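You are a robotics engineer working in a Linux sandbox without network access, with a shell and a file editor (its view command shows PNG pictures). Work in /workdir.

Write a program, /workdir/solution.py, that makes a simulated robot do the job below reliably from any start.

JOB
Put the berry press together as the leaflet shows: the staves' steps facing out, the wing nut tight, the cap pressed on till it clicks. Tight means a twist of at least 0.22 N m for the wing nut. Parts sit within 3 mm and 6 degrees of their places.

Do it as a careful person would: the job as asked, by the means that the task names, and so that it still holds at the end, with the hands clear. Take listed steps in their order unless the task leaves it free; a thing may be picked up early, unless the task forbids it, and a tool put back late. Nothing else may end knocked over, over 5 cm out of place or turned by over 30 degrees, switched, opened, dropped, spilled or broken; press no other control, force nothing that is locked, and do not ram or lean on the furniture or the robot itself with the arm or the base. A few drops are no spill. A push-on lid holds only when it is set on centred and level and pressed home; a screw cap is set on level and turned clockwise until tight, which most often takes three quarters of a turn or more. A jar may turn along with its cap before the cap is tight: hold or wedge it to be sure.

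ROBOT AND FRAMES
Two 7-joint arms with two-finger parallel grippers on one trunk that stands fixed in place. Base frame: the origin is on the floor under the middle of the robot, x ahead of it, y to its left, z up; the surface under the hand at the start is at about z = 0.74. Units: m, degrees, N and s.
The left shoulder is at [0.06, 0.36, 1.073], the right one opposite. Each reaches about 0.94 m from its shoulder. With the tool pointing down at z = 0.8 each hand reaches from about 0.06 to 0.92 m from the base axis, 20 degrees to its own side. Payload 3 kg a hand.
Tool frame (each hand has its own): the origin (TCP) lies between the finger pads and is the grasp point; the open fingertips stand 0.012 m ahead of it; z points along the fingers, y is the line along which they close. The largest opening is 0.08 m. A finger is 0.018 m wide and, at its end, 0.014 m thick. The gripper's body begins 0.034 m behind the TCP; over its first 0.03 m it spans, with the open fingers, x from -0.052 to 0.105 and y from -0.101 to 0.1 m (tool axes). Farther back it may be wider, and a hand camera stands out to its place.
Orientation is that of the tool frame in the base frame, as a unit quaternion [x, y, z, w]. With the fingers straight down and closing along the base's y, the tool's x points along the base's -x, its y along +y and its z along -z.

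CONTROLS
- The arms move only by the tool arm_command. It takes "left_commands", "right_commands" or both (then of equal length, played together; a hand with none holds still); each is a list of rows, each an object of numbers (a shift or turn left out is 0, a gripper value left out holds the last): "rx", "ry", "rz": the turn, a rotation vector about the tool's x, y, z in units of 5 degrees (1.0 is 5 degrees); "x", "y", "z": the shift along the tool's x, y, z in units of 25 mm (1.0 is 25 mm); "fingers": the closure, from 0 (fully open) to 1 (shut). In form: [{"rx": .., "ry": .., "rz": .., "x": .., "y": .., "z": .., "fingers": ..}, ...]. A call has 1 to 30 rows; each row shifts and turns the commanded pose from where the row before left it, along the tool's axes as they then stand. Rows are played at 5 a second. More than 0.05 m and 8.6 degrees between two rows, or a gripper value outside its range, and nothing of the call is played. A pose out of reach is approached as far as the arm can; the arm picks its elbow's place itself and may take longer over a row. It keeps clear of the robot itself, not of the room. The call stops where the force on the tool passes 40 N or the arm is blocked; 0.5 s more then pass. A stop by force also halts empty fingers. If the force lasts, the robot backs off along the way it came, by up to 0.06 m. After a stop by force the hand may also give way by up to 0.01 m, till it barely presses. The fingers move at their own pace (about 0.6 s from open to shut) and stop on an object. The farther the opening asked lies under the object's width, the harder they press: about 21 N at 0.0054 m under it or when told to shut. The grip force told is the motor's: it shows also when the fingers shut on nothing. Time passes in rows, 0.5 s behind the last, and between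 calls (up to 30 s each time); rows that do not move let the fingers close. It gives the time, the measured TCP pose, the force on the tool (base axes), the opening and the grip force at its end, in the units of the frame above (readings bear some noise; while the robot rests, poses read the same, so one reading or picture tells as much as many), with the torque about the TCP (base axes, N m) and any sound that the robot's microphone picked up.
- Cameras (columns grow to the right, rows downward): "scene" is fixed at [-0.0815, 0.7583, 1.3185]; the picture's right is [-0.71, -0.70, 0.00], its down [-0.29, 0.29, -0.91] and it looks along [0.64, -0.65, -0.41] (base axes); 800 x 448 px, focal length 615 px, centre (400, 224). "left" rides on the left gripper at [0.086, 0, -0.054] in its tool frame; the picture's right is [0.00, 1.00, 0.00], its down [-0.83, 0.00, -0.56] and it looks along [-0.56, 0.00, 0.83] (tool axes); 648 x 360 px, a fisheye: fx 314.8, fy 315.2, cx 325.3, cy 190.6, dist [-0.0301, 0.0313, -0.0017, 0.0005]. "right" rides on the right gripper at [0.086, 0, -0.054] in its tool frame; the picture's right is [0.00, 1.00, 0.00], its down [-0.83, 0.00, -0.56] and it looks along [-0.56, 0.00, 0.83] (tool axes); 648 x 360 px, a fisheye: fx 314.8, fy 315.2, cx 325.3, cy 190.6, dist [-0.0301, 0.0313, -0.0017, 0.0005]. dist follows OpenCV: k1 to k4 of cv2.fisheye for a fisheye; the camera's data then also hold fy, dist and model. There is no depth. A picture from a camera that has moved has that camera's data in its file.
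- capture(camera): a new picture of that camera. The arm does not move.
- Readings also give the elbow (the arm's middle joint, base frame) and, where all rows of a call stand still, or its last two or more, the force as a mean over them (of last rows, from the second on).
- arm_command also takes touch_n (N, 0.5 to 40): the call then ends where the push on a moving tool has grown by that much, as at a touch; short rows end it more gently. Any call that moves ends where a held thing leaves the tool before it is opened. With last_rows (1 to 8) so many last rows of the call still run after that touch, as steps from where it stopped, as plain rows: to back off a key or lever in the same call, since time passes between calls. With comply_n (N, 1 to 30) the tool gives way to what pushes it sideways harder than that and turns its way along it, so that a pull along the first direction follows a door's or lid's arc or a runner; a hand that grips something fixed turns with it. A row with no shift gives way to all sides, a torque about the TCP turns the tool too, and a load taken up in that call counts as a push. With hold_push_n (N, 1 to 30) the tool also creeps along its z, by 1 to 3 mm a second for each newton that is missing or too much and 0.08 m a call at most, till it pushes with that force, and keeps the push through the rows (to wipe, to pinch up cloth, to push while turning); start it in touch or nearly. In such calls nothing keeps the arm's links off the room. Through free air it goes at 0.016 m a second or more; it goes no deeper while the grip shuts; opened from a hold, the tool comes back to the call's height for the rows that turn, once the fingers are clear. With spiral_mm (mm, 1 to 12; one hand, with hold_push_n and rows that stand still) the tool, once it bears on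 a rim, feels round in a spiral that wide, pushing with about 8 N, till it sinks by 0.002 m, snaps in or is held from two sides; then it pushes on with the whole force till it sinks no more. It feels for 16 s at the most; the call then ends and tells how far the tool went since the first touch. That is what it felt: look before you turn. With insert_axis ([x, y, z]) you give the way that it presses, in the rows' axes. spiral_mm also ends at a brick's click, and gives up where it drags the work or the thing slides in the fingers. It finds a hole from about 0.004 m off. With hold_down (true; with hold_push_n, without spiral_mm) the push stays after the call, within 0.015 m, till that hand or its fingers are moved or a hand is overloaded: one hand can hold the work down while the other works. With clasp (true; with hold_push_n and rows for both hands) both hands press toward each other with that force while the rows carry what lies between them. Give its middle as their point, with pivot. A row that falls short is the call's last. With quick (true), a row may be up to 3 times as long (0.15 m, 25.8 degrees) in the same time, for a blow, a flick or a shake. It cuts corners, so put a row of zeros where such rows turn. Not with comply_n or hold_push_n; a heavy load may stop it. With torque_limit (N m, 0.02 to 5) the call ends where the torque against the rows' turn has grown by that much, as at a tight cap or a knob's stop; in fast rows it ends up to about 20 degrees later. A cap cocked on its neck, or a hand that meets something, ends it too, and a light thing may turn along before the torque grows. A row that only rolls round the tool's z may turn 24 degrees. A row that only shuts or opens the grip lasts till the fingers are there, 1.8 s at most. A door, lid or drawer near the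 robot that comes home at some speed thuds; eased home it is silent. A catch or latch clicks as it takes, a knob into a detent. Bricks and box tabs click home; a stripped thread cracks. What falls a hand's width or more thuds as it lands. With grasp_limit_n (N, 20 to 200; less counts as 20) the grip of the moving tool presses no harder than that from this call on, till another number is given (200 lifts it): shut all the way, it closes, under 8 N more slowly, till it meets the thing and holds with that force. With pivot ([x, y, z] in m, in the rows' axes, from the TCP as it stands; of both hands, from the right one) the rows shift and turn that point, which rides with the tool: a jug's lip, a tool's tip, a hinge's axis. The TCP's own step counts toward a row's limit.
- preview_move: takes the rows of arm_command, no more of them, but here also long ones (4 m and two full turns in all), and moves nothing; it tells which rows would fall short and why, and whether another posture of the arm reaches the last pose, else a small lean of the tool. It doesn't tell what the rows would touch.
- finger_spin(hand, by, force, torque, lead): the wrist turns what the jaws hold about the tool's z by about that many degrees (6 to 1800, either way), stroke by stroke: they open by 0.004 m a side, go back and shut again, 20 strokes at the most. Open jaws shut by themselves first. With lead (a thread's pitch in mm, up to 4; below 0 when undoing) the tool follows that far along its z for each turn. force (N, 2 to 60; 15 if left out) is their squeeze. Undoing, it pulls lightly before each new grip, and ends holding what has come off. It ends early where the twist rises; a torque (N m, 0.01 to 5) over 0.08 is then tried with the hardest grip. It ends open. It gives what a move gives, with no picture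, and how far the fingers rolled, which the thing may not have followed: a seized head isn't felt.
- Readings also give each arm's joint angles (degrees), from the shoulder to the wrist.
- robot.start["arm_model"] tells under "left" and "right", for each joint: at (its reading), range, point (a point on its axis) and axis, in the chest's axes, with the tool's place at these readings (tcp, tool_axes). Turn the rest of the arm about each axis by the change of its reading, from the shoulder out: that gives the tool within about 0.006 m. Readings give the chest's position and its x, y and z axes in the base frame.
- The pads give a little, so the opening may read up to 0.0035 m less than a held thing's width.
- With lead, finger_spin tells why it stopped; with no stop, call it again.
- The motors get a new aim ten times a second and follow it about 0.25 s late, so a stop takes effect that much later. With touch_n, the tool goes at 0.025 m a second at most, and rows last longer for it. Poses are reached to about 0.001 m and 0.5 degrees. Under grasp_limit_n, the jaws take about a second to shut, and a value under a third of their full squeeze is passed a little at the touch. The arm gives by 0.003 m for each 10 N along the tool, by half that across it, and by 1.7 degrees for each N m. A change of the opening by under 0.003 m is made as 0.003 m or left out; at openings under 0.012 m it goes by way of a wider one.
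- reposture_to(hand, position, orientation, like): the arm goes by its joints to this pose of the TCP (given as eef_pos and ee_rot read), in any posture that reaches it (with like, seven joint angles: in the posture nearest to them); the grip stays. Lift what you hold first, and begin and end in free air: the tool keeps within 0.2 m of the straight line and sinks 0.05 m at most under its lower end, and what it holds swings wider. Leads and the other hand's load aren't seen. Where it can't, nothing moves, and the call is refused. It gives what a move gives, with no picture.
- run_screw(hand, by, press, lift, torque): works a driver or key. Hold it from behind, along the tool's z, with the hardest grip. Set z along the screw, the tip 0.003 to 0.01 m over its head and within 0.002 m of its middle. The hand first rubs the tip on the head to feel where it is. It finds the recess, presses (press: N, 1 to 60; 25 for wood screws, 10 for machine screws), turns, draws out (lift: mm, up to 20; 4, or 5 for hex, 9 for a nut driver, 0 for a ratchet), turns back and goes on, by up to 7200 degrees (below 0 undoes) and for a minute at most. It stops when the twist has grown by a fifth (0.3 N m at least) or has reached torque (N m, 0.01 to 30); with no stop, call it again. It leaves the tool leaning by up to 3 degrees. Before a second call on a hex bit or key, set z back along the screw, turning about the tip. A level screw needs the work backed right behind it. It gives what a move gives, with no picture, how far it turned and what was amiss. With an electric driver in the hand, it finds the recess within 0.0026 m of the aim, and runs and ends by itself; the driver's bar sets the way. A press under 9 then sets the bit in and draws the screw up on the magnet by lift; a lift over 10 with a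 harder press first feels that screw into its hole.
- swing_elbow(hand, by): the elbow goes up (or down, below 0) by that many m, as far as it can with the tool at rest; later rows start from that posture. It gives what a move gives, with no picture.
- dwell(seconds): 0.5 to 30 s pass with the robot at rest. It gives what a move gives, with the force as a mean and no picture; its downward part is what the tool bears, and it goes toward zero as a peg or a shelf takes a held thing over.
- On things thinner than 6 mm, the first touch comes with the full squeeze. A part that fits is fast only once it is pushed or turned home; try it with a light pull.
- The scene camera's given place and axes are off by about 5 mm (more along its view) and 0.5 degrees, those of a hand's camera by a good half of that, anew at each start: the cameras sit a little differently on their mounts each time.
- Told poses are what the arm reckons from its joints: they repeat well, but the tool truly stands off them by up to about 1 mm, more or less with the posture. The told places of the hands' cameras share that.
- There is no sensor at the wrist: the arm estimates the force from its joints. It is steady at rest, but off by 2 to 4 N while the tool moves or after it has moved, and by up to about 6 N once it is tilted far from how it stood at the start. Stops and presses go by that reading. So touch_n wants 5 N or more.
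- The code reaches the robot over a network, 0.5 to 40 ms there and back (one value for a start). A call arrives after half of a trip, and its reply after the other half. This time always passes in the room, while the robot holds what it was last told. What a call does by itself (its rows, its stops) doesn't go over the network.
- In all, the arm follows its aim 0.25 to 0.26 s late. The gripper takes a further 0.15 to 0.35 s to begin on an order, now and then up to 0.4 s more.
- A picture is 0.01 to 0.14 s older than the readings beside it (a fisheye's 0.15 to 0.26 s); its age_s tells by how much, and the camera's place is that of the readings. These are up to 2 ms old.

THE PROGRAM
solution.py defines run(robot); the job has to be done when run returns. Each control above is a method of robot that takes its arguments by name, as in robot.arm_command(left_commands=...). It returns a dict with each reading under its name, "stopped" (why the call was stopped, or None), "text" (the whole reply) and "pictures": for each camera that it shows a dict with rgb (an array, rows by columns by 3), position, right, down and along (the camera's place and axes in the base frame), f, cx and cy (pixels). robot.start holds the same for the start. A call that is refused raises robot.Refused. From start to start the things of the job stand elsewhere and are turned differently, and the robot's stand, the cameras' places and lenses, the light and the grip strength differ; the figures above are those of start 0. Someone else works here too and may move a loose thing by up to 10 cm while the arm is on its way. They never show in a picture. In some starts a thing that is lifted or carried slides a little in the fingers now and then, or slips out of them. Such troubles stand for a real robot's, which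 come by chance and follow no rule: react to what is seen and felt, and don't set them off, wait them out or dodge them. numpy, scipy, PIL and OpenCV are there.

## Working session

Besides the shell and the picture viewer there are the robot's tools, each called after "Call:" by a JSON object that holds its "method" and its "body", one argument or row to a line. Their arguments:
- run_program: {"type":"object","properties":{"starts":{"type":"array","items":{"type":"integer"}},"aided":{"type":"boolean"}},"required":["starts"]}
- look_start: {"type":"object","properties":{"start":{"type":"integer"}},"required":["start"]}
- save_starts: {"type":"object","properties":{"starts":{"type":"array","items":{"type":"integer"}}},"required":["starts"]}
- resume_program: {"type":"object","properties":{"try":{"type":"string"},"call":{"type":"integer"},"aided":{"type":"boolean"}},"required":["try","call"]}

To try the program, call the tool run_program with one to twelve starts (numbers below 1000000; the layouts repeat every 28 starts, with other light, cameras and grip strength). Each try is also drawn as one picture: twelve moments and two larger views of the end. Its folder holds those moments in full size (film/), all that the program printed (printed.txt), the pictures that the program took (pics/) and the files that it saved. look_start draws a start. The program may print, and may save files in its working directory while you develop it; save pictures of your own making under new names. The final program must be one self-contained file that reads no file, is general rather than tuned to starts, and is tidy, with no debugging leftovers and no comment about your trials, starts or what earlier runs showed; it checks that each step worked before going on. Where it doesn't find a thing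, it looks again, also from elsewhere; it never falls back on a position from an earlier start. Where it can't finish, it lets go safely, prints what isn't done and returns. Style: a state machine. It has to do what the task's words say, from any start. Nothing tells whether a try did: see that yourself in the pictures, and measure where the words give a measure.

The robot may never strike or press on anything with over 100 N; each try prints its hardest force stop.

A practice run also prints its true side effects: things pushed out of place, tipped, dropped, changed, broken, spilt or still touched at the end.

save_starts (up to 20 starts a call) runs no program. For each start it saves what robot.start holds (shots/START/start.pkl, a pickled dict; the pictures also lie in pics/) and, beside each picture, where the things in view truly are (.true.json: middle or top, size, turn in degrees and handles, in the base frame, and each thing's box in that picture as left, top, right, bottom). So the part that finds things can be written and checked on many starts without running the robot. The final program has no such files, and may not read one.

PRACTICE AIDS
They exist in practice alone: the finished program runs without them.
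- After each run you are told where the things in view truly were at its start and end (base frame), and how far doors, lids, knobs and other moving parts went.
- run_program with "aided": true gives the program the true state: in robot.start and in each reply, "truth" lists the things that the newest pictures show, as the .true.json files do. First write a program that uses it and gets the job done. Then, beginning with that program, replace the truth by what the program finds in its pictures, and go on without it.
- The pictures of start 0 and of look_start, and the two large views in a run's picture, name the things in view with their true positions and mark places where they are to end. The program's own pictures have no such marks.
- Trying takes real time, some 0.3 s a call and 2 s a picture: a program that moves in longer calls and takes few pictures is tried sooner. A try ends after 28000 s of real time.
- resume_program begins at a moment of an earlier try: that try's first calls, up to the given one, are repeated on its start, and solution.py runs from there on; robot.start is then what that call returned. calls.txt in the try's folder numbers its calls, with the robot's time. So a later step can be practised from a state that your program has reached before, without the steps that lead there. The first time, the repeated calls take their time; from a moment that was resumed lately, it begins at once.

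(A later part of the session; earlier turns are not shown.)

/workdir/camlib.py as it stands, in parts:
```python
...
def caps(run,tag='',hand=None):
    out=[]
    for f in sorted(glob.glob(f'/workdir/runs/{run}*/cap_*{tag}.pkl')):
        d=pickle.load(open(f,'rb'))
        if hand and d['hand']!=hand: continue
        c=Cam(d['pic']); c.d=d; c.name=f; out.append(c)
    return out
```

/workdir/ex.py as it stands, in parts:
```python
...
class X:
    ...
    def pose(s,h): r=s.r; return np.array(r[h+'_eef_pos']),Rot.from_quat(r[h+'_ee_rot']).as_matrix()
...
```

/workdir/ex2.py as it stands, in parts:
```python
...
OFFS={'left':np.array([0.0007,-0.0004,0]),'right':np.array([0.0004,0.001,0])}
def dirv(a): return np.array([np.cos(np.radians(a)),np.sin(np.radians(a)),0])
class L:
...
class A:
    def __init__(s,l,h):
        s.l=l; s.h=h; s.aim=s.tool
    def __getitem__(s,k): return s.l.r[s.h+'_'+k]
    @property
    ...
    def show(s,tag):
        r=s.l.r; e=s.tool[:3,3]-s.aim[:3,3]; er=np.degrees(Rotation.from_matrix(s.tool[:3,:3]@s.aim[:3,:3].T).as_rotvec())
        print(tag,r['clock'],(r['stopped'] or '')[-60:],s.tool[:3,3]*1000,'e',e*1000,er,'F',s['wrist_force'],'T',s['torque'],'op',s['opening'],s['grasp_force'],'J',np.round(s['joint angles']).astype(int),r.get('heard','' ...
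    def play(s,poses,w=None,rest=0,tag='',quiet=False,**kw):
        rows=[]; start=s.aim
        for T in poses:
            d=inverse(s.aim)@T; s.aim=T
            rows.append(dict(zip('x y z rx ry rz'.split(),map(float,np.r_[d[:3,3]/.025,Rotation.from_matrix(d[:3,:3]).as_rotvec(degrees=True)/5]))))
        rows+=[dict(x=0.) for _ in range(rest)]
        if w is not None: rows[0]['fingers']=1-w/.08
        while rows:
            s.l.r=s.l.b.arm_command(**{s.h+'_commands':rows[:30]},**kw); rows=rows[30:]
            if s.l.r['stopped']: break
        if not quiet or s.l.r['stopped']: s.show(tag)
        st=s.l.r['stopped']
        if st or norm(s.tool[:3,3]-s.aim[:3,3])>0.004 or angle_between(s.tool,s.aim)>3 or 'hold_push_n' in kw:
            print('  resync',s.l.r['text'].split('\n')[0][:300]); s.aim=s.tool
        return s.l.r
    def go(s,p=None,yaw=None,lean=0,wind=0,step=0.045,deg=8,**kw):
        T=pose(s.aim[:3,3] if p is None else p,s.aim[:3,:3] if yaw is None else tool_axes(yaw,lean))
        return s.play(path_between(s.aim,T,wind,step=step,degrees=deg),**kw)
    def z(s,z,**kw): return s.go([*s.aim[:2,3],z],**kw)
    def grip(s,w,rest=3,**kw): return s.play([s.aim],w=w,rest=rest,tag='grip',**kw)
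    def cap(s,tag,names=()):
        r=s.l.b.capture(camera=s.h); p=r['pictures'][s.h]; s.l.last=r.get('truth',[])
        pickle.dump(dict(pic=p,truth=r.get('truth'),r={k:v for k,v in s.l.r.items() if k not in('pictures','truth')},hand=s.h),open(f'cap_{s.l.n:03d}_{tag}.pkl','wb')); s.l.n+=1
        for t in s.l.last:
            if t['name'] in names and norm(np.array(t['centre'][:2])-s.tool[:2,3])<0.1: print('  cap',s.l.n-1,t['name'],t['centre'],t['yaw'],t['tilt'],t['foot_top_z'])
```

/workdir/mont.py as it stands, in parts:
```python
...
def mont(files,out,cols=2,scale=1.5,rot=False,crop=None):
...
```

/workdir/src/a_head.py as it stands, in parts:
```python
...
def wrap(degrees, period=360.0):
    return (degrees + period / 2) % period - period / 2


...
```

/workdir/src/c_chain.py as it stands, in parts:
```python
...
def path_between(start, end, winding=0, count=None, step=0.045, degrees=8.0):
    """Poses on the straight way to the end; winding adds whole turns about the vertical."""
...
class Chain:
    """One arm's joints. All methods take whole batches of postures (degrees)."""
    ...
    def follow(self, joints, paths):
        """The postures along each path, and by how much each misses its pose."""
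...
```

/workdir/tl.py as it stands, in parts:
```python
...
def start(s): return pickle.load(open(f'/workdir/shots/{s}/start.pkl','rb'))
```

```bash
cd /workdir; cut -c1-230 runs/009_start0/printed.txt | head -52; python - <<'E'
from camlib import *; from mont import mont
C=caps('009'); mont([C[i].rgb for i in (0,2,3,5,6,8,11,12,13,14,15,36)],'pics/a.png',3,1.0)
E
```

```text
 1.5  [ 348.9  450.4 1149.5] e [-1.1  0.4 -0.5] [-0.2 -0.1 -0. ] F [1.4, -1.7, 2.5] T [0.32, 0.07, -0.06] op 0.08 0.0 J [ -4 -48 -10 148  -8  80 -10] 
 3.6  [ 533.2 -351.9  901.1] e [-0.3  0.7  1.1] [0.2 0.1 0.1] F [-0.4, -1.0, -1.0] T [0.44, 0.01, -0.13] op 0.04 0.1 J [  1  23  -7 114  18  82  16] 
 5.1  [ 533.4 -352.4  789.7] e [-0.1  0.2 -0.3] [-0.   0.1  0.3] F [1.1, -1.7, 0.9] T [0.24, 0.08, -0.13] op 0.04 0.0 J [  1  35  -6 113  21  71  12] 
  cap 0 socket ring [0.56, -0.305, 0.752] -166.0 0 [0.74, 0.764]
 6.7  [ 533.8 -352.   760.3] e [ 0.3  0.6 -0.2] [0.  0.1 0.2] F [0.6, -0.2, 0.4] T [0.17, 0.1, 0.03] op 0.04 0.0 J [  0  39  -6 112  21  69  11] 
  cap 1 socket ring [0.56, -0.305, 0.752] -166.0 0 [0.74, 0.764]
grip 8.4  [ 533.7 -352.   760.2] e [ 0.2  0.6 -0.3] [0.  0.  0.1] F [0.7, -1.0, 1.7] T [0.24, 0.19, 0.08] op 0.0179 20.7 J [  0  39  -6 112  21  68  11] 
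  cap 2 socket ring [0.56, -0.304, 0.752] -166.0 0 [0.74, 0.764]
 10.3  [ 533.5 -352.7  799.6] e [-0.  -0.1 -0.4] [-0.2  0.2  0.2] F [-0.1, -1.1, -1.6] T [0.18, 0.12, -0.14] op 0.0179 20.8 J [  1  34  -6 113  20  72  12] 
  cap 3 socket ring [0.561, -0.305, 0.791] -166.0 0 [0.779, 0.803]
 12.4  [ 534.1 -352.6  989.9] e [ 0.6  0.  -0.1] [0.  0.1 0.2] F [1.6, -0.7, -1.4] T [0.21, 0.02, -0.05] op 0.0179 20.8 J [  1  15  -7 110  17  92  19] 
 15.3  [642.8  10.6 990.1] e [0.2 0.3 0.1] [0.1 0.2 0.1] F [0.7, -1.6, -0.9] T [0.15, 0.06, -0.18] op 0.0179 20.9 J [18 40  6 75 34 84 59] 
  cap 4 socket ring [0.681, 0.051, 0.982] -180.0 0 [0.969, 0.994]
above 18.2  [642.7  10.6 810.3] e [ 0.1  0.3 -0.2] [0.1 0.2 0.1] F [0.9, -1.4, -3.3] T [0.2, 0.17, 0.02] op 0.0179 20.8 J [21 55  4 75 36 71 50] 
  cap 5 socket ring [0.681, 0.051, 0.802] -180.0 0 [0.789, 0.814]
down 20.0 ose now lies on the row's line, as far along as the tool got [642.3  10.4 799.6] e [-0.3  0.1  7.1] [0.2 0.3 0.1] F [0.5, -1.6, -3.4] T [0.21, 0.2, -0.01] op 0.0179 20.6 J [20 56  4 75 36 70 50] 
  resync clock: 20.0
  cap 6 socket ring [0.68, 0.05, 0.791] -180.0 0 [0.779, 0.803]
grip 22.1  [642.4  10.6 800.2] e [0.1 0.2 0.6] [ 0.  -0.1  0.1] F [0.8, -1.5, -1.7] T [0.29, 0.17, -0.06] op 0.035 0.1 J [21 56  4 75 36 70 50] 
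  cap 7 socket ring [0.68, 0.05, 0.787] 180.0 0 [0.775, 0.799]
 24.0  [641.2  10.8 991.1] e [-1.1  0.4  1.1] [-0.1 -0.2 -0.1] F [0.4, -2.3, -0.8] T [0.29, 0.13, -0.14] op 0.035 0.0 J [19 39  5 76 34 83 59] 
  cap 8 socket ring [0.68, 0.05, 0.787] 180.0 0 [0.775, 0.799]
 27.2  [ 397.3 -398.5 1150.7] e [-2.7  1.5  0.7] [-0.2 -0.3 -0.1] F [-0.7, 0.1, -0.2] T [0.05, -0.09, 0.01] op 0.035 0.1 J [  9 -42 -12 144  -9  77   2] 
 28.3  [ 349.   449.3 1029.5] e [-1.  -0.7 -0.5] [0.  0.1 0. ] F [1.6, -1.0, 1.4] T [0.26, 0.11, 0.04] op 0.08 0.1 J [ -5 -44 -12 164 -10  61  -9] 
 29.8  [ 522.3  369.9 1029.5] e [ 0.3 -0.1 -0.5] [ 0.   0.2 -0.2] F [0.3, -0.6, 0.2] T [0.19, 0.07, -0.02] op 0.055 0.0 J [  9 -12 -10 138  -3  54 -21] 
 31.3  [522.5 369.6 899.8] e [-0.2  0.  -0.2] [ 0.2 -0.2  0.3] F [0.7, 0.4, 1.4] T [0.14, 0.18, 0.0] op 0.055 0.1 J [ 10   3 -11 145   1  33 -44] 
 33.2  [522.7 369.5 833.4] e [ 0.  -0.1 -0.6] [ 0.2 -0.1  0.3] F [0.3, -1.0, 0.6] T [0.21, 0.01, -0.01] op 0.055 0.0 J [  9  13 -10 144   5  23 -47] 
grip 34.9  [522.7 369.5 833.5] e [ 0.  -0.1 -0.5] [ 0.2 -0.2 -0.1] F [0.0, -0.3, 0.4] T [0.19, -0.04, -0.02] op 0.0334 21.3 J [  9  13  -9 144   5  23 -48] 
 36.8  [ 521.9  369.5 1029.7] e [-0.8 -0.1 -0.3] [ 0.2 -0.1 -0.1] F [0.5, -1.1, -0.7] T [0.38, 0.01, -0.04] op 0.0334 20.8 J [  9 -12 -10 138  -3  53 -42] 
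  cap 11 oak stave [0.521, 0.37, 0.984] 137.0 1 [0.936, 1.031]
  cap 11 oak stave [0.44, 0.362, 0.787] 178.0 0 [0.74, 0.835]
 40.1  [ 680.7   -4.1 1029.6] e [-0.   1.8 -0.4] [0.  0.  0.2] F [1.1, -0.4, 1.0] T [0.25, 0.1, 0.03] op 0.0334 20.6 J [30 33  0 77  0 70 54] 
 43.1  [ 681.1   -6.1 1030. ] e [ 0.4 -0.2  0. ] [-0.  -0.2  0.3] F [2.2, -0.2, 0.8] T [0.2, 0.28, 0.0] op 0.0334 21.4 J [ 38  34 -10  76   6  70 118] 
above 44.8  [680.   -6.1 897.2] e [-0.7 -0.2 -0.8] [-0.1 -0.1  0.2] F [2.0, -0.9, 1.1] T [0.26, 0.02, -0.04] op 0.0334 20.9 J [ 38  42  -9  84   7  55 117] 
  cap 12 oak stave [0.681, -0.006, 0.851] -90.0 1 [0.803, 0.899]
in 46.7  [680.7  -5.2 882.6] e [-0.   0.7 -0.9] [-0.1 -0.1  0.2] F [2.0, -0.7, 1.4] T [0.35, 0.21, 0.01] op 0.0334 20.7 J [ 37  43  -9  84   7  54 117] 
  cap 13 oak stave [0.681, -0.006, 0.837] -90.0 1 [0.789, 0.884]
grip 48.5  [680.7  -5.2 882.7] e [-0.   0.7 -0.8] [-0.1 -0.1  0.2] F [1.9, -0.6, 1.6] T [0.34, 0.19, 0.0] op 0.0504 0.0 J [ 37  43  -9  84   7  54 117] 
  cap 14 oak stave [0.681, -0.006, 0.827] -89.0 0 [0.779, 0.874]
 49.8  [680.4  -6.  949.6] e [-0.3 -0.1 -0.4] [-0.1 -0.1  0.2] F [1.7, 0.1, -0.6] T [0.14, 0.21, -0.06] op 0.0504 0.1 J [ 38  38  -9  82   7  61 117] 
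  cap 15 oak stave [0.681, -0.006, 0.827] -89.0 0 [0.779, 0.874]
 50.7  [ 680.9   -5.8 1029.3] e [ 0.2  0.1 -0.7] [-0.1 -0.1  0.2] F [1.6, -0.8, -0.4] T [0.31, 0.25, -0.03] op 0.0504 0.0 J [ 38  34 -10  77   6  70 118] 
 52.8  [ 606.2  315.9 1029.3] e [-0.8 -0.1 -0.7] [-0.1 -0.2  0.1] F [0.4, -1.3, 0.6] T [0.29, -0.01, 0.03] op 0.0552 0.0 J [ 24   3 -20 122   1  55  95] 
 54.3  [606.8 315.7 899.4] e [-0.9  0.1 -0.6] [ 0.2  0.  -0. ] F [1.0, -0.8, 0.5] T [0.21, 0.09, -0.13] op 0.0552 0.0 J [ 22  15 -18 127   7  38  92] 
 56.2  [607.3 315.9 833.4] e [-0.4  0.3 -0.6] [ 0.2  0.  -0. ] F [0.7, -1.7, 1.0] T [0.34, 0.09, -0.06] op 0.0552 0.0 J [ 22  24 -17 127  13  31  88] 
grip 58.1  [607.2 316.  833.4] e [-0.5  0.4 -0.6] [ 0.2  0.  -0. ] F [0.7, -1.7, 1.1] T [0.34, 0.03, -0.04] op 0.0334 21.5 J [ 22  24 -17 127  13  31  88] 
 60.0  [ 606.6  315.8 1030.2] e [-1.1  0.2  0.2] [ 0.2  0.  -0. ] F [0.2, -0.8, 0.1] T [0.16, 0.08, -0.01] op 0.0334 21.5 J [ 26   3 -21 122   1  56  97] 
  cap 18 oak stave [0.606, 0.316, 0.984] -87.0 0 [0.937, 1.032]
 62.0  [ 641.2   10.5 1029.6] e [-0.3  0.1 -0.4] [ 0.2 -0.   0.1] F [1.0, -0.7, -0.4] T [0.3, 0.03, 0.0] op 0.0334 20.8 J [37 25 -7 90  3 65 98] 
 63.0  [ 641.5   10.3 1029.7] e [ 0.  -0.1 -0.3] [-0.1 -0.   0.2] F [0.9, -0.9, 0.4] T [0.04, 0.18, -0.05] op 0.0334 21.0 J [34 25 -3 90  2 65 75] 
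above 64.8  [641.1  11.1 897.3] e [-0.4  0.7 -0.7] [-0.1 -0.   0.3] F [2.1, -0.5, 0.6] T [0.35, 0.34, -0.08] op 0.0334 21.1 J [35 34 -5 97  4 50 74] 
  cap 19 oak stave [0.681, -0.006, 0.827] -89.0 0 [0.779, 0.874]
```

View /workdir/pics/a.png

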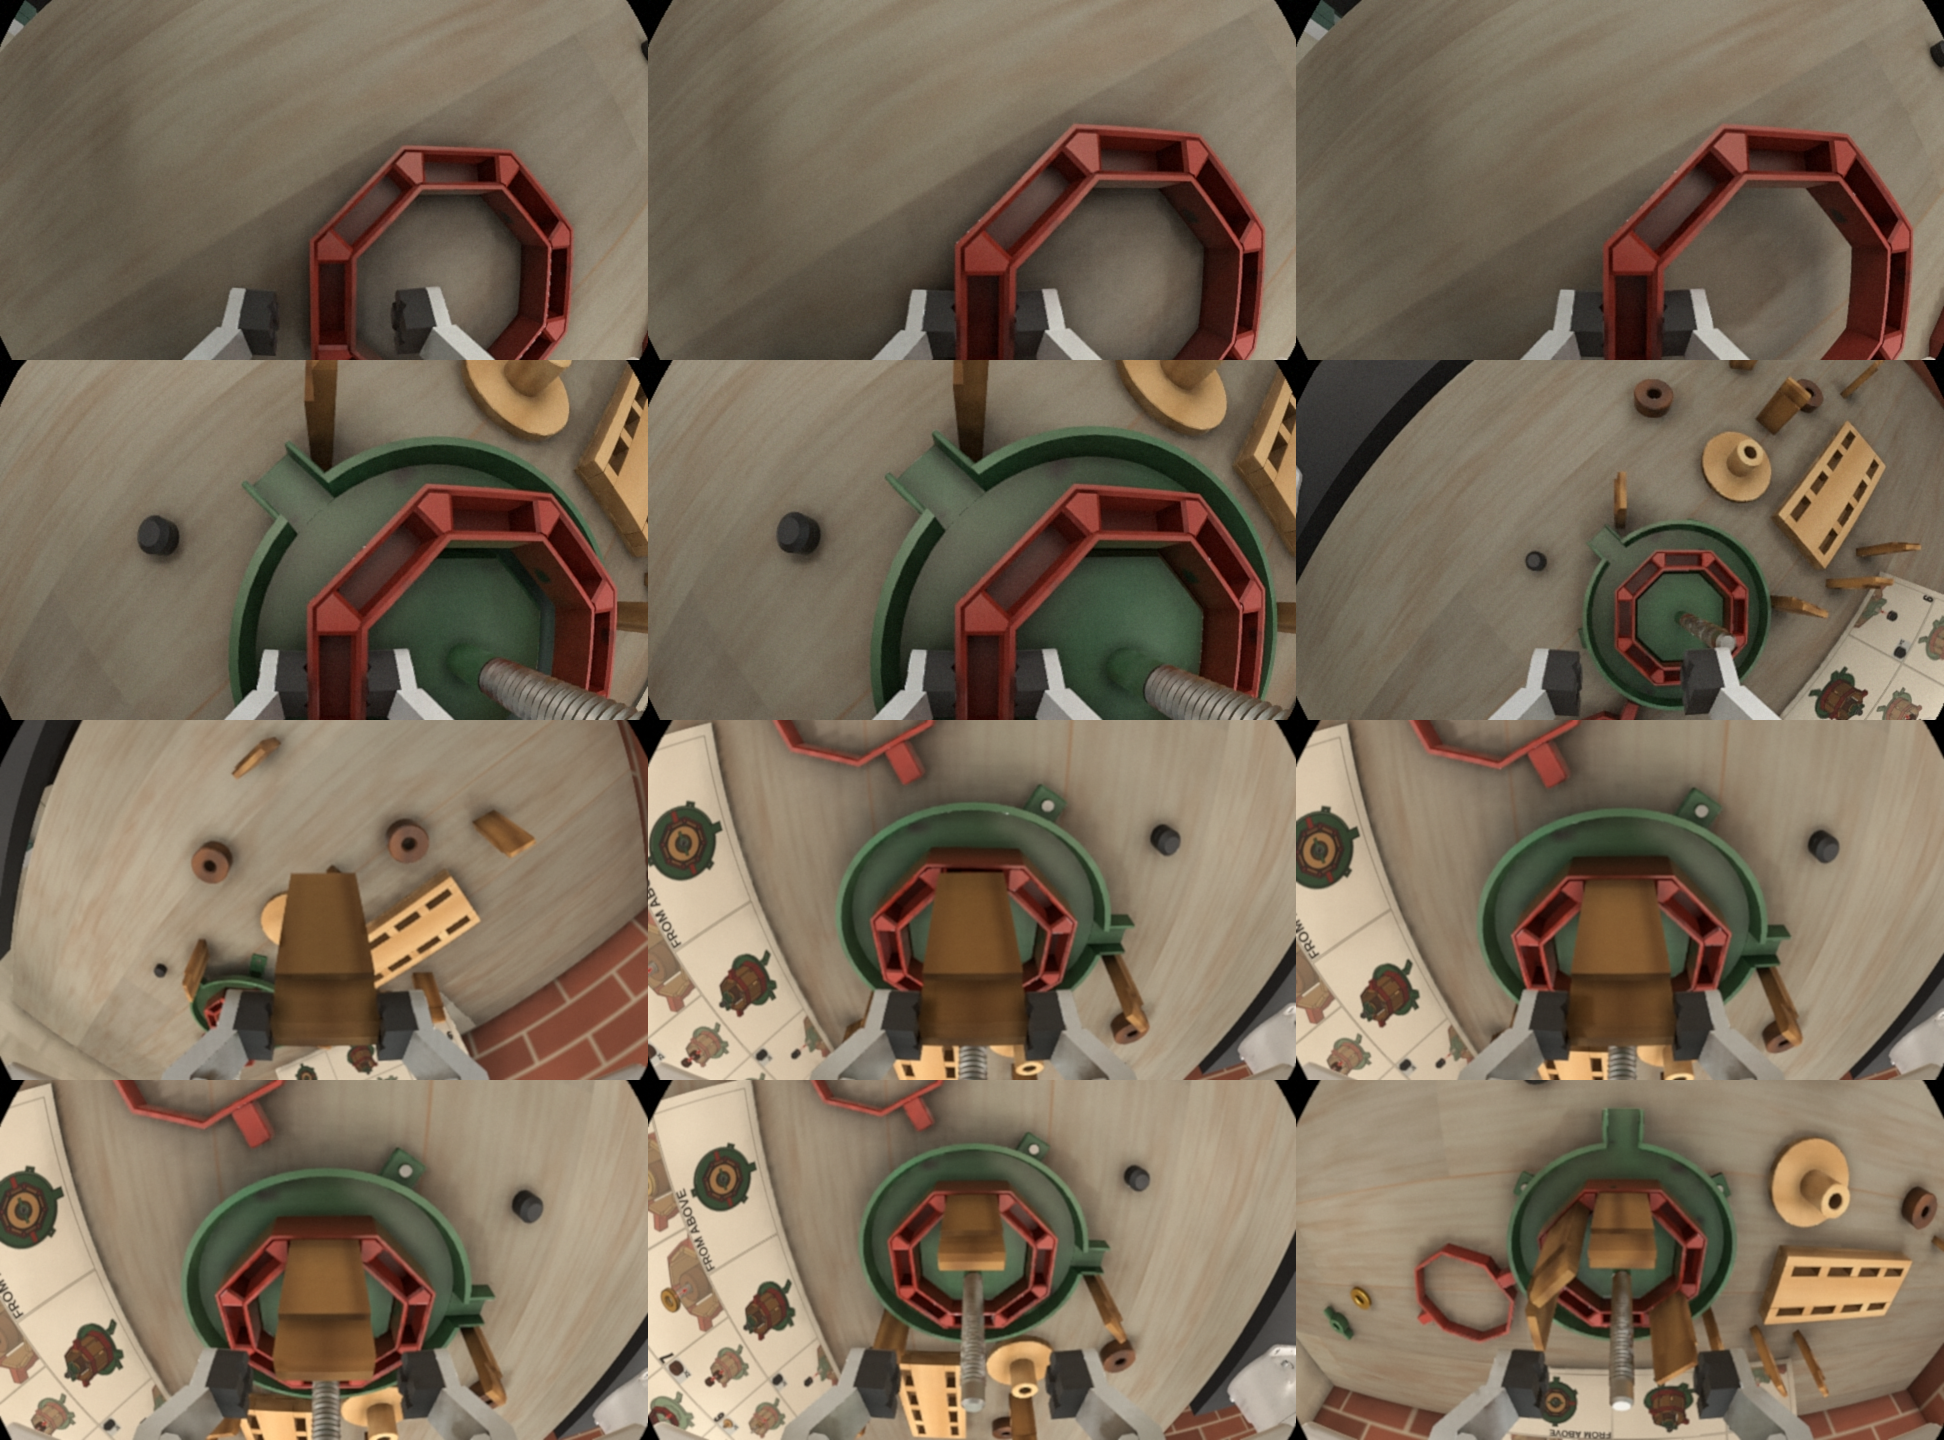

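```bash
cd /workdir; tail -3 runs/009_start0/calls.txt | cut -c1-200; cat > solution.py <<'E'
import sys; sys.path.insert(0,'/workdir')
from ex2 import *
def run(robot):
    l=L(robot); R=A(l,'right'); h=Lf=A(l,'left'); cur=0
    # face grips; (x,y,stave yaw, tool yaw - stave yaw, lean, socket)
    S=[(0.667,0.504,-9,-90,0,0),(0.762,0.141,115,-90,0,90),(0.82,0.226,-51,90,0,-45),(0.833,0.298,135,-90,-25,135)]
    for x,y,a,d,lean,b in S:
        ty=wrap(a+d+70)-70; p=np.array([x,y,0.838])+OFFS['left']+dirv(a)*-0.00175
        h.z(1.03,quiet=True)
        h.go([x-0.05,y,1.03],(cur+ty)/2,lean,w=0.03,quiet=True); h.go([p[0],p[1],0.87],ty,lean,rest=2); h.cap('stave')
        h.z(p[2],step=0.015,rest=2,quiet=True)
        h.grip(0); h.z(0.95,rest=2,quiet=True); h.cap('stave',['oak stave'])
        h.go([x-0.05,y,1.03],quiet=True)
        tb=wrap(b+d+70)-70; q=B+OFFS['left']+dirv(b)*(0.0555-0.00175)
        h.go([q[0],q[1],1.03],(ty+tb)/2,lean,quiet=True); h.go(yaw=tb,lean=lean,quiet=True); cur=tb
        h.z(0.902,rest=3,tag='above'); h.cap('stave')
        h.z(0.8895,step=0.003,touch_n=8,rest=2,tag='in'); h.cap('stave')
        h.grip(0.025,quiet=True)
        h.z(0.95,rest=2,quiet=True); h.cap('stave',['oak stave'] if b==135 else [])
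    h.z(1.05,quiet=True); h.go([0.4,0.4,1.15],0,0,quiet=True)
    # hoop
    h=R; c=np.array([0.756,-0.132,0.749])+OFFS['right']; a=-64; ty=a+180
    p=c+dirv(a)*0.077+UP*0.005
    h.go([p[0],p[1],0.95],ty-360+120,w=0.04,quiet=True); h.go(yaw=-180+1,quiet=True) if 0 else None
    h.go(yaw=60,quiet=True); h.go(yaw=ty,rest=2); h.cap('hoop')
    h.z(p[2],step=0.02,rest=2); h.cap('hoop'); h.grip(0); h.z(0.80,step=0.01,rest=3); h.cap('hoop',['top hoop'])
    h.z(0.97,quiet=True); q=B+OFFS['right']+dirv(-90)*0.077
    h.go([q[0],q[1],0.97],90,rest=3); h.cap('hoop',['top hoop'])
    h.z(0.892,step=0.02,rest=3); h.cap('hoop',['top hoop'])
    h.z(0.865,step=0.003,touch_n=8,tag='down'); h.cap('hoop',['top hoop'])
    h.grip(0.035); h.z(0.96,rest=2); h.cap('hoop',['top hoop','oak stave'])
    h.z(1.05,quiet=True); h.go([0.4,-0.4,1.15],0,0,quiet=True)
E
```

```text
96 112.7 s capture
97 114.0 s arm_command
98 114.0 s capture
```

Call:
{"method": "resume_program", "body": {
  "try": "009_start0",
  "call": 98,
  "aided": true
}}

```text
start 0: the program ran to its end; ended at 228 s after 95 calls; force stops 1, the hardest at 40 N; side effects: none; picture: runs/010_start0/film.png
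truly, at the start (base frame, m): socket ring middle [0.56, -0.305, 0.752], turned -166.0 degrees; oak stave middle [0.667, 0.504, 0.787], turned -9.0 degrees; oak stave middle [0.522, 0.37, 0.787], turned 137.0 degrees; oak stave middle [0.607, 0.316, 0.787], turned -87.0 degrees; oak stave middle [0.44, 0.362, 0.787], turned 178.0 degrees; oak stave middle [0.762, 0.141, 0.787], turned 115.0 degrees; oak stave middle [0.82, 0.226, 0.787], turned -51.0 degrees; oak stave middle [0.558, 0.087, 0.787], turned -135.0 degrees; oak stave middle [0.833, 0.298, 0.787], turned 135.0 degrees; top hoop middle [0.756, -0.132, 0.749], turned -64.0 degrees; pressing plate middle [0.616, 0.23, 0.766], turned -90.0 degrees; spacer block middle [0.483, 0.221, 0.752], turned -73.0 degrees; spacer block middle [0.621, 0.408, 0.752], turned 150.0 degrees; thrust washer middle [0.772, -0.328, 0.744], turned -21.0 degrees; wing nut middle [0.826, -0.42, 0.75], turned -157.0 degrees; spindle cap middle [0.53, -0.018, 0.749], turned -145.0 degrees
truly, at the end (base frame, m): socket ring middle [0.68, 0.049, 0.787], turned -180.0 degrees; oak stave middle [0.736, 0.049, 0.827], turned 0.0 degrees; oak stave middle [0.68, -0.006, 0.827], turned -90.0 degrees; oak stave middle [0.641, 0.01, 0.827], turned -135.0 degrees; oak stave middle [0.719, 0.089, 0.827], turned 45.0 degrees; oak stave middle [0.681, 0.105, 0.827], turned 90.0 degrees; oak stave middle [0.72, 0.01, 0.827], turned -45.0 degrees; oak stave middle [0.624, 0.049, 0.827], turned 180.0 degrees; oak stave middle [0.641, 0.088, 0.827], turned 135.0 degrees; top hoop middle [0.76, -0.136, 0.749], turned -64.0 degrees; pressing plate middle [0.616, 0.23, 0.766], turned -90.0 degrees; spacer block middle [0.483, 0.221, 0.752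], turned -73.0 degrees; spacer block middle [0.621, 0.408, 0.752], turned 150.0 degrees; thrust washer middle [0.772, -0.328, 0.744], turned -21.0 degrees; wing nut middle [0.826, -0.42, 0.75], turned -157.0 degrees; spindle cap middle [0.53, -0.018, 0.749], turned -145.0 degrees
0.852, 0.947]
above 192.3  [643.4  87.6 901.5] e [ 0.7 -0.  -0.5] [-0.   0.1  0.1] F [1.2, 0.8, 1.6] T [0.02, 0.13, 0.12] op 0.0069 21.0 J [ 72  37 -47 112   2  36  76] 
in 194.3  [642.8  87.4 888.3] e [ 0.1 -0.2 -1.2] [-0.   0.1  0.1] F [2.1, 0.3, 1.7] T [0.11, 0.37, 0.14] op 0.0069 20.3 J [ 72  38 -46 112   3  34  77] 
  cap 19 oak stave [0.641, 0.01, 0.827] -135.0 0 [0.779, 0.874]
  cap 19 oak stave [0.719, 0.089, 0.827] 45.0 0 [0.779, 0.874]
  cap 19 oak stave [0.681, 0.105, 0.827] 90.0 0 [0.779, 0.874]
  cap 19 oak stave [0.624, 0.049, 0.827] 180.0 0 [0.779, 0.874]
  cap 19 oak stave [0.641, 0.088, 0.827] 135.0 0 [0.779, 0.874]
  resync clock: 206.1
 206.8  [ 789.6 -199.5  950.2] e [-0.6 -0.9 -0.3] [ -0.   -0.3 110.7] F [-1.1, 1.9, -1.8] T [-0.1, -0.2, 0.03] op 0.04 0.1 J [ 53  83 -92  68  84  95 119] 
  resync clock: 206.8
 209.4  after the stop); the commanded pose is now the measured one [ 789.  -199.9  769.8] e [-0.6 -0.4 15.8] [-0.1  0.5  0. ] F [-0.7, 2.1, 1.8] T [0.04, -0.08, -0.02] op 0.0403 0.7 J [ 51  90 -76  67  85  78 119] 
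  resync clock: 209.4
grip 211.1  [ 789.8 -199.6  770. ] e [0.8 0.3 0.2] [-0.2 -0.2 -0.2] F [-0.2, 0.8, 0.0] T [0.01, -0.13, -0.17] op 0.0 15.9 J [ 52  90 -76  66  85  78 119] 
 213.1  [ 789.2 -199.9  799.4] e [ 0.2  0.  -0.6] [-0.2 -0.2 -0.2] F [0.3, 1.2, -1.6] T [-0.06, 0.0, -0.07] op 0.0 15.9 J [ 52  86 -75  68  81  78 119] 
  cap 22 top hoop [0.76, -0.136, 0.749] -64.0 0 [0.74, 0.758]
 215.2  [ 788.3 -199.5  969.5] e [ 107.9 -173.5   -0.5] [  0.1   0.1 136.5] F [0.0, 0.8, -0.9] T [-0.16, -0.05, 0.03] op 0.0 15.5 J [ 52  85 -98  67  88  99 119] 
  resync clock: 215.2
  cap 23 top hoop [0.76, -0.136, 0.749] -64.0 0 [0.74, 0.758]
 217.1  [ 788.4 -199.4  891.6] e [ 0.1  0.1 -0.4] [0. 0. 0.] F [0.6, -1.1, 0.1] T [0.19, -0.01, -0.03] op 0.0 16.2 J [ 54  85 -88  70  85  89 118] 
  cap 24 top hoop [0.76, -0.136, 0.749] -64.0 0 [0.74, 0.758]
down 219.6  [ 788.2 -199.   864.8] e [-0.1  0.5 -0.2] [0. 0. 0.] F [0.2, -0.3, 0.6] T [0.05, 0.08, 0.07] op 0.0 15.8 J [ 54  85 -83  70  82  85 118] 
  cap 25 top hoop [0.76, -0.136, 0.749] -64.0 0 [0.74, 0.758]
grip 221.6  [ 788.2 -199.   864.8] e [-0.1  0.5 -0.2] [0. 0. 0.] F [0.2, -0.3, 0.6] T [0.05, 0.08, 0.06] op 0.035 0.1 J [ 54  85 -83  70  82  85 118] 
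 223.1  [ 788.2 -199.6  959.8] e [-0.1 -0.1 -0.2] [0. 0. 0.] F [0.3, 0.1, 0.6] T [0.03, 0.06, -0.05] op 0.035 0.0 J [ 53  81 -91  67  82  95 119] 
  cap 26 top hoop [0.76, -0.136, 0.749] -64.0 0 [0.74, 0.758]
  resync clock: 223.8
```

```bash
cd /workdir; python - <<'E'
s=open('ex2.py').read()
s=s.replace("s.l=l; s.h=h; s.aim=s.tool","s.l=l; s.h=h; s.aim=s.tool; import tl; st=tl.start(0); s.chain=Chain(st['arm_model'][h],pose(st['chest position']))")
s=s.replace("""        return s.play(path_between(s.aim,T,wind,step=step,degrees=deg),**kw)""","""        best=None
        for wind in (0,1,-1):
            P=path_between(s.aim,T,wind,step=step,degrees=deg); Q,m=s.chain.follow(np.array([s['joint angles']]),P[None])
            mg=np.minimum(Q[0,-1]-s.chain.limits[:,0],s.chain.limits[:,1]-Q[0,-1])[6]
            if best is None or mg>best[0]: best=(mg,P,m.max())
        if best[0]<0 or best[2]>0.003: print('INFEASIBLE',best[0],best[2]); raise SystemExit
        return s.play(best[1],**kw)""")
s=s.replace("""print('  resync',s.l.r['text'].split('\\n')[0][:300]); s.aim=s.tool""","""s.aim=s.tool
            if not kw: print('HALT',st); s.show(tag); raise SystemExit""")
open('ex2.py','w').write(s)
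E
grep -n "" runs/010_start0/calls.txt | sed -n '168,180p'; grep -n "" runs/010_start0/printed.txt | cut -c1-210 | sed -n '1,24p'
```

```text
168:168 195.8 s arm_command
169:169 197.1 s arm_command
170:170 197.1 s capture
171:171 198.2 s arm_command
172:172 200.9 s arm_command
173:173 204.9 s arm_command
174:174 206.1 s arm_command
175:175 206.8 s arm_command
176:176 206.8 s capture
177:177 209.4 s arm_command
178:178 209.4 s capture
179:179 211.1 s arm_command
180:180 213.1 s arm_command
1: 119.9  [666.5 503.5 870. ] e [ 0.5 -0.4  0. ] [ 0.1 -0.2 -0.1] F [1.0, -0.1, 0.4] T [0.2, 0.1, 0.0] op 0.0304 0.1 J [   5   30  -19  111   14   42 -121] 
2:grip 123.2  [666.3 504.1 838.1] e [0.3 0.2 0.1] [ 0.1 -0.2  0.1] F [0.9, -1.4, 1.0] T [0.26, -0.02, 0.05] op 0.0067 21.0 J [   5   33  -19  111   16   39 -123] 
3:  cap 1 oak stave [0.668, 0.503, 0.9] -9.0 1 [0.852, 0.947]
4:above 132.5  [734.7  50.1 901.8] e [ 0.2  0.5 -0.2] [ 0.2  0.  -0.2] F [2.0, -0.9, -0.1] T [0.25, 0.15, 0.22] op 0.0067 21.2 J [ 32  46 -10  76   8  59 -69] 
5:in 134.5  [734.8  49.9 889. ] e [ 0.3  0.3 -0.5] [ 0.2  0.  -0.2] F [0.8, -0.2, 1.9] T [0.16, 0.0, 0.1] op 0.0067 21.0 J [ 32  47 -10  76   8  58 -69] 
6: 143.0  [763.4 139.6 869.3] e [-0.   0.6 -0.7] [-0.2  0.3 -0.2] F [0.8, -0.4, 1.5] T [0.13, 0.15, -0.15] op 0.0297 0.0 J [ 36  51 -27  77  24  58  30] 
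7:grip 146.2  [763.6 139.5 837.8] e [ 0.2  0.5 -0.2] [-0.2  0.2  0.2] F [2.4, -1.3, 1.2] T [0.23, 0.32, 0.06] op 0.0067 21.3 J [ 36  54 -26  77  25  56  30] 
8:  cap 6 oak stave [0.735, 0.05, 0.827] 0.0 0 [0.779, 0.874]
9:  cap 6 oak stave [0.719, 0.089, 0.827] 45.0 0 [0.779, 0.874]
10:  cap 6 oak stave [0.762, 0.141, 0.899] 115.0 0 [0.852, 0.947]
11:above 152.5  [681.2 104.  901.6] e [ 0.5  0.6 -0.4] [0.1 0.  0.3] F [-0.1, -1.8, 0.1] T [0.33, 0.02, 0.04] op 0.0067 21.0 J [ 45  35 -26  98  19  51  12] 
12:in 154.4  [681.1 104.  889.1] e [ 0.4  0.6 -0.4] [0.1 0.  0.3] F [0.8, -1.0, 2.1] T [0.15, -0.02, 0.04] op 0.0067 20.8 J [ 44  36 -25  98  19  50  11] 
13: 161.3  [819.3 228.  869.3] e [-0.3  1.  -0.7] [ 0.2  0.2 -0.2] F [1.1, -0.4, 0.0] T [0.14, 0.04, -0.01] op 0.0297 0.1 J [ 27  59 -28  62  27  65  38] 
14:grip 164.6  [819.6 227.6 837.3] e [ 0.   0.6 -0.7] [0.2 0.1 0.3] F [1.9, -1.5, 0.9] T [0.26, 0.07, 0.01] op 0.0069 21.1 J [ 26  62 -28  62  27  62  38] 
15:  cap 11 oak stave [0.819, 0.226, 0.9] -51.0 0 [0.852, 0.947]
16:  cap 11 oak stave [0.833, 0.298, 0.787] 135.0 0 [0.74, 0.835]
17:above 172.8  [718.4  12.  901.2] e [-0.3  0.4 -0.8] [-0.2 -0.1 -0.1] F [1.2, 0.3, -0.1] T [0.06, 0.03, -0.03] op 0.0067 21.1 J [ 48  50 -30  74  26  62  60] 
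18:in 174.7  [718.8  11.9 888.6] e [ 0.1  0.3 -0.9] [-0.2 -0.1 -0.1] F [1.5, -0.7, 3.1] T [0.18, 0.15, 0.0] op 0.0067 20.8 J [ 48  51 -29  74  26  61  60] 
19: 182.2  [835.4 296.8 869.4] e [ 0.5  0.4 -0.6] [-0.1  0.1  0. ] F [2.2, -0.6, 1.3] T [0.31, 0.18, 0.11] op 0.0297 0.0 J [ 35  56 -37  81  14  37  50] 
20:grip 185.6  [835.2 296.9 837.2] e [ 0.3  0.5 -0.8] [-0.   0.1  0.1] F [1.6, -0.6, 2.3] T [0.27, 0.17, 0.13] op 0.0069 21.2 J [ 34  59 -35  80  14  35  51] 
21:  cap 16 oak stave [0.833, 0.297, 0.9] 135.0 0 [0.852, 0.947]
22:above 192.3  [643.4  87.6 901.5] e [ 0.7 -0.  -0.5] [-0.   0.1  0.1] F [1.2, 0.8, 1.6] T [0.02, 0.13, 0.12] op 0.0069 21.0 J [ 72  37 -47 112   2  36  76] 
23:in 194.3  [642.8  87.4 888.3] e [ 0.1 -0.2 -1.2] [-0.   0.1  0.1] F [2.1, 0.3, 1.7] T [0.11, 0.37, 0.14] op 0.0069 20.3 J [ 72  38 -46 112   3  34  77] 
24:  cap 19 oak stave [0.641, 0.01, 0.827] -135.0 0 [0.779, 0.874]
```

```bash
cd /workdir; cat > solution.py <<'E'
import sys; sys.path.insert(0,'/workdir')
from ex2 import *
def run(robot):
    l=L(robot); R=A(l,'right'); Lf=A(l,'left')
    t=l.r['clock']; l.r=robot.reposture_to(hand='left',position=Lf['eef_pos'],orientation=Lf['ee_rot'],like=[0,-35,0,135,0,80,0]); Lf.show('repost %.1f'%t)
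    h=R; c=np.array([0.756,-0.132,0.749])+OFFS['right']; a=-64; ty=a+180
    p=c+dirv(a)*0.077+UP*0.005
    h.go([p[0],p[1],0.95],ty,w=0.04,rest=2); h.cap('hoop')
    h.z(p[2],step=0.02,rest=2); h.cap('hoop'); h.grip(0); h.z(0.80,step=0.01,rest=3); h.cap('hoop',['top hoop'])
    h.z(0.97,quiet=True); q=B+OFFS['right']+dirv(-90)*0.077
    h.go([q[0],q[1],0.97],90,rest=3); h.cap('hoop',['top hoop'])
    h.z(0.892,step=0.02,rest=3); h.cap('hoop',['top hoop'])
    h.z(0.865,step=0.003,touch_n=8,tag='down'); h.cap('hoop',['top hoop'])
    h.grip(0.035); h.z(0.96,rest=2); h.cap('hoop',['top hoop'])
    h.z(1.05,quiet=True); h.go([0.4,-0.4,1.15],0,0,quiet=True)
    h=Lf
    for name,x,y,top,hgt,w in [('pressing plate',0.616,0.23,0.792,0.052,0.05),('spacer block',0.483,0.221,0.764,0.024,0.07),('spacer block',0.621,0.408,0.764,0.024,0.07),('thrust washer',0.772,-0.328,0.748,0.008,0.06)]:
        if name=='thrust washer': h.go([0.4,0.4,1.15],0,0,quiet=True); h=R
        p=np.array([x,y,top+0.002 if hgt>0.01 else 0.7535])+OFFS[h.h]; off=p[2]-0.74; n=name.split()[1]
        h.go([x,y,1.02],0,w=w,quiet=True); h.z(top+0.04,rest=2,quiet=True); h.cap(n)
        h.z(p[2],step=0.015,rest=2,quiet=True); h.grip(0); h.z(0.95+off,rest=2,quiet=True); h.cap(n)
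        q=B+OFFS[h.h]; h.go([q[0],q[1],0.95+off],quiet=True); h.z(0.928+off,rest=3,tag='above'); h.cap(n,[name])
        h.z(0.89 if hgt>0.01 else 0.897,step=0.005,touch_n=8,tag='down'); h.cap(n,[name])
        h.grip(w-0.01); h.cap(n,[name]); h.z(0.97,rest=2,quiet=True); h.cap(n,[name]); h.z(1.02,quiet=True)
    p=np.array([0.826,-0.42,0.756])+OFFS['right']
    h.go([p[0],p[1],1.02],23,w=0.055,quiet=True); h.z(0.8,rest=2,quiet=True); h.cap('nut'); h.z(p[2],step=0.015,rest=2); h.grip(0); h.z(0.97,rest=2,quiet=True); h.cap('nut')
    q=B+OFFS['right']; h.go([q[0],q[1],0.97],110,quiet=True); h.z(0.944,rest=3); h.cap('nut',['wing nut'])
    h.z(0.905,step=0.004,touch_n=8,tag='down'); h.cap('nut',['wing nut'])
E
```

```text
(no output)
```

Call:
{"method": "resume_program", "body": {
  "try": "010_start0",
  "call": 172,
  "aided": true
}}

```text
start 0: the program ran to its end; ended at 337 s after 101 calls; force stops 0; side effects: berry nut is still touched; picture: runs/011_start0/film.png
truly, at the start (base frame, m): socket ring middle [0.56, -0.305, 0.752], turned -166.0 degrees; oak stave middle [0.667, 0.504, 0.787], turned -9.0 degrees; oak stave middle [0.522, 0.37, 0.787], turned 137.0 degrees; oak stave middle [0.607, 0.316, 0.787], turned -87.0 degrees; oak stave middle [0.44, 0.362, 0.787], turned 178.0 degrees; oak stave middle [0.762, 0.141, 0.787], turned 115.0 degrees; oak stave middle [0.82, 0.226, 0.787], turned -51.0 degrees; oak stave middle [0.558, 0.087, 0.787], turned -135.0 degrees; oak stave middle [0.833, 0.298, 0.787], turned 135.0 degrees; top hoop middle [0.756, -0.132, 0.749], turned -64.0 degrees; pressing plate middle [0.616, 0.23, 0.766], turned -90.0 degrees; spacer block middle [0.483, 0.221, 0.752], turned -73.0 degrees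; spacer block middle [0.621, 0.408, 0.752], turned 150.0 degrees; thrust washer middle [0.772, -0.328, 0.744], turned -21.0 degrees; wing nut middle [0.826, -0.42, 0.75], turned -157.0 degrees; spindle cap middle [0.53, -0.018, 0.749], turned -145.0 degrees
truly, at the end (base frame, m): socket ring middle [0.68, 0.049, 0.787], turned 180.0 degrees; oak stave middle [0.735, 0.049, 0.826], turned 0.0 degrees; oak stave middle [0.68, -0.006, 0.826], turned -90.0 degrees; oak stave middle [0.641, 0.01, 0.826], turned -135.0 degrees; oak stave middle [0.719, 0.089, 0.826], turned 45.0 degrees; oak stave middle [0.68, 0.105, 0.826], turned 90.0 degrees; oak stave middle [0.719, 0.01, 0.826], turned -45.0 degrees; oak stave middle [0.624, 0.049, 0.826], turned 180.0 degrees; oak stave middle [0.641, 0.088, 0.826], turned 135.0 degrees; top hoop middle [0.681, 0.05, 0.861], turned -90.0 degrees; pressing plate middle [0.68, 0.05, 0.809], turned -90.0 degrees; spacer block middle [0.68, 0.05, 0.847], turned -73.0 degrees; spacer block middle [0.679, 0.05, 0.871], turned 155.0 degrees; thrust washer middle [0.68, 0.051, 0.887], turned -18.0 degrees; wing nut middle [0.68, 0.05, 0.912], turned -71.0 degrees; spindle cap middle [0.53, -0.018, 0.749], turned -145.0 degrees
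68, 0.05, 0.847] -73.0 0 [0.835, 0.859]
  cap 21 spacer block [0.681, 0.05, 0.94] 150.0 0 [0.928, 0.952]
down 291.6  [680.9  49.5 891.3] e [ 0.2 -0.1  1.3] [ 0.  -0.  -0.2] F [0.8, -1.3, 2.2] T [0.3, 0.09, 0.03] op 0.0469 19.9 J [18 38 11 92 -8 51 31] 
  cap 22 spacer block [0.68, 0.05, 0.847] -73.0 0 [0.835, 0.859]
  cap 22 spacer block [0.681, 0.05, 0.876] 156.0 0 [0.864, 0.888]
grip 293.3  [681.   49.5 891.3] e [ 0.3 -0.1  1.3] [ 0.  -0.  -0.2] F [0.9, -1.2, 2.5] T [0.3, 0.08, 0.03] op 0.06 0.0 J [18 38 11 92 -8 51 31] 
  cap 23 spacer block [0.68, 0.05, 0.847] -73.0 0 [0.835, 0.859]
  cap 23 spacer block [0.679, 0.05, 0.871] 155.0 0 [0.859, 0.883]
  cap 24 spacer block [0.68, 0.05, 0.847] -73.0 0 [0.835, 0.859]
  cap 24 spacer block [0.679, 0.05, 0.871] 155.0 0 [0.859, 0.883]
grip 308.6  [ 772.  -327.4  754.2] e [0.  0.6 0.7] [ 0.   0.1 -0.1] F [-1.1, 0.7, 1.5] T [-0.02, -0.27, -0.04] op 0.0366 20.4 J [ 14  56 -14  83  18  44  -7] 
above 314.2  [679.7  50.9 942.6] e [-0.7 -0.1  1.1] [ 0.   0.1 -0.1] F [0.0, -0.4, -0.4] T [0.17, -0.05, -0.06] op 0.0366 20.9 J [ 42  44 -12  74  10  64  29] 
  cap 27 thrust washer [0.68, 0.051, 0.932] -20.0 0 [0.928, 0.936]
down 316.6  [680.   50.5 897.9] e [-0.4 -0.5  0.9] [ 0.   0.1 -0.1] F [1.0, -1.8, -1.6] T [0.2, 0.08, -0.03] op 0.0363 21.1 J [ 42  47 -12  75  10  59  29] 
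  cap 28 thrust washer [0.68, 0.051, 0.888] -18.0 1 [0.883, 0.892]
grip 318.1  [680.   50.5 897.9] e [-0.4 -0.5  0.9] [ 0.   0.1 -0.1] F [0.9, -1.8, -1.0] T [0.19, 0.07, -0.04] op 0.0504 0.0 J [ 42  47 -12  75  10  59  29] 
  cap 29 thrust washer [0.68, 0.051, 0.887] -18.0 0 [0.883, 0.891]
  cap 30 thrust washer [0.68, 0.051, 0.887] -18.0 0 [0.883, 0.891]
 326.9  [ 826.2 -418.9  757.4] e [-0.2  0.1  1.4] [0.1 0.1 0.2] F [0.3, -0.9, -0.2] T [0.17, -0.07, -0.14] op 0.0552 0.1 J [  4  67 -14  60  15  55 -34] 
grip 328.6  [ 826.2 -418.9  757.6] e [-0.2  0.1  1.6] [0.1 0.1 0.1] F [0.3, -0.7, 0.0] T [0.17, -0.03, -0.11] op 0.0317 20.4 J [  4  67 -14  60  15  55 -34] 
 334.8  [679.8  51.8 945. ] e [-0.6  0.8  1. ] [ 0.  -0.2  0.2] F [0.1, 0.6, -1.1] T [0.0, -0.05, -0.02] op 0.0317 21.3 J [ 31  43   3  74  -2  63 -75] 
  cap 33 wing nut [0.68, 0.051, 0.938] -70.0 0 [0.928, 0.948]
down 337.1 ose now lies on the row's line, as far along as the tool got [679.6  50.8 919.5] e [-0.8 -0.2 14.5] [ 0.  -0.2  0.2] F [-0.3, -0.2, -1.9] T [0.02, -0.16, -0.05] op 0.0317 21.2 J [ 31  44   3  75  -3  61 -75] 
  cap 34 wing nut [0.68, 0.05, 0.912] -71.0 0 [0.902, 0.922]
```

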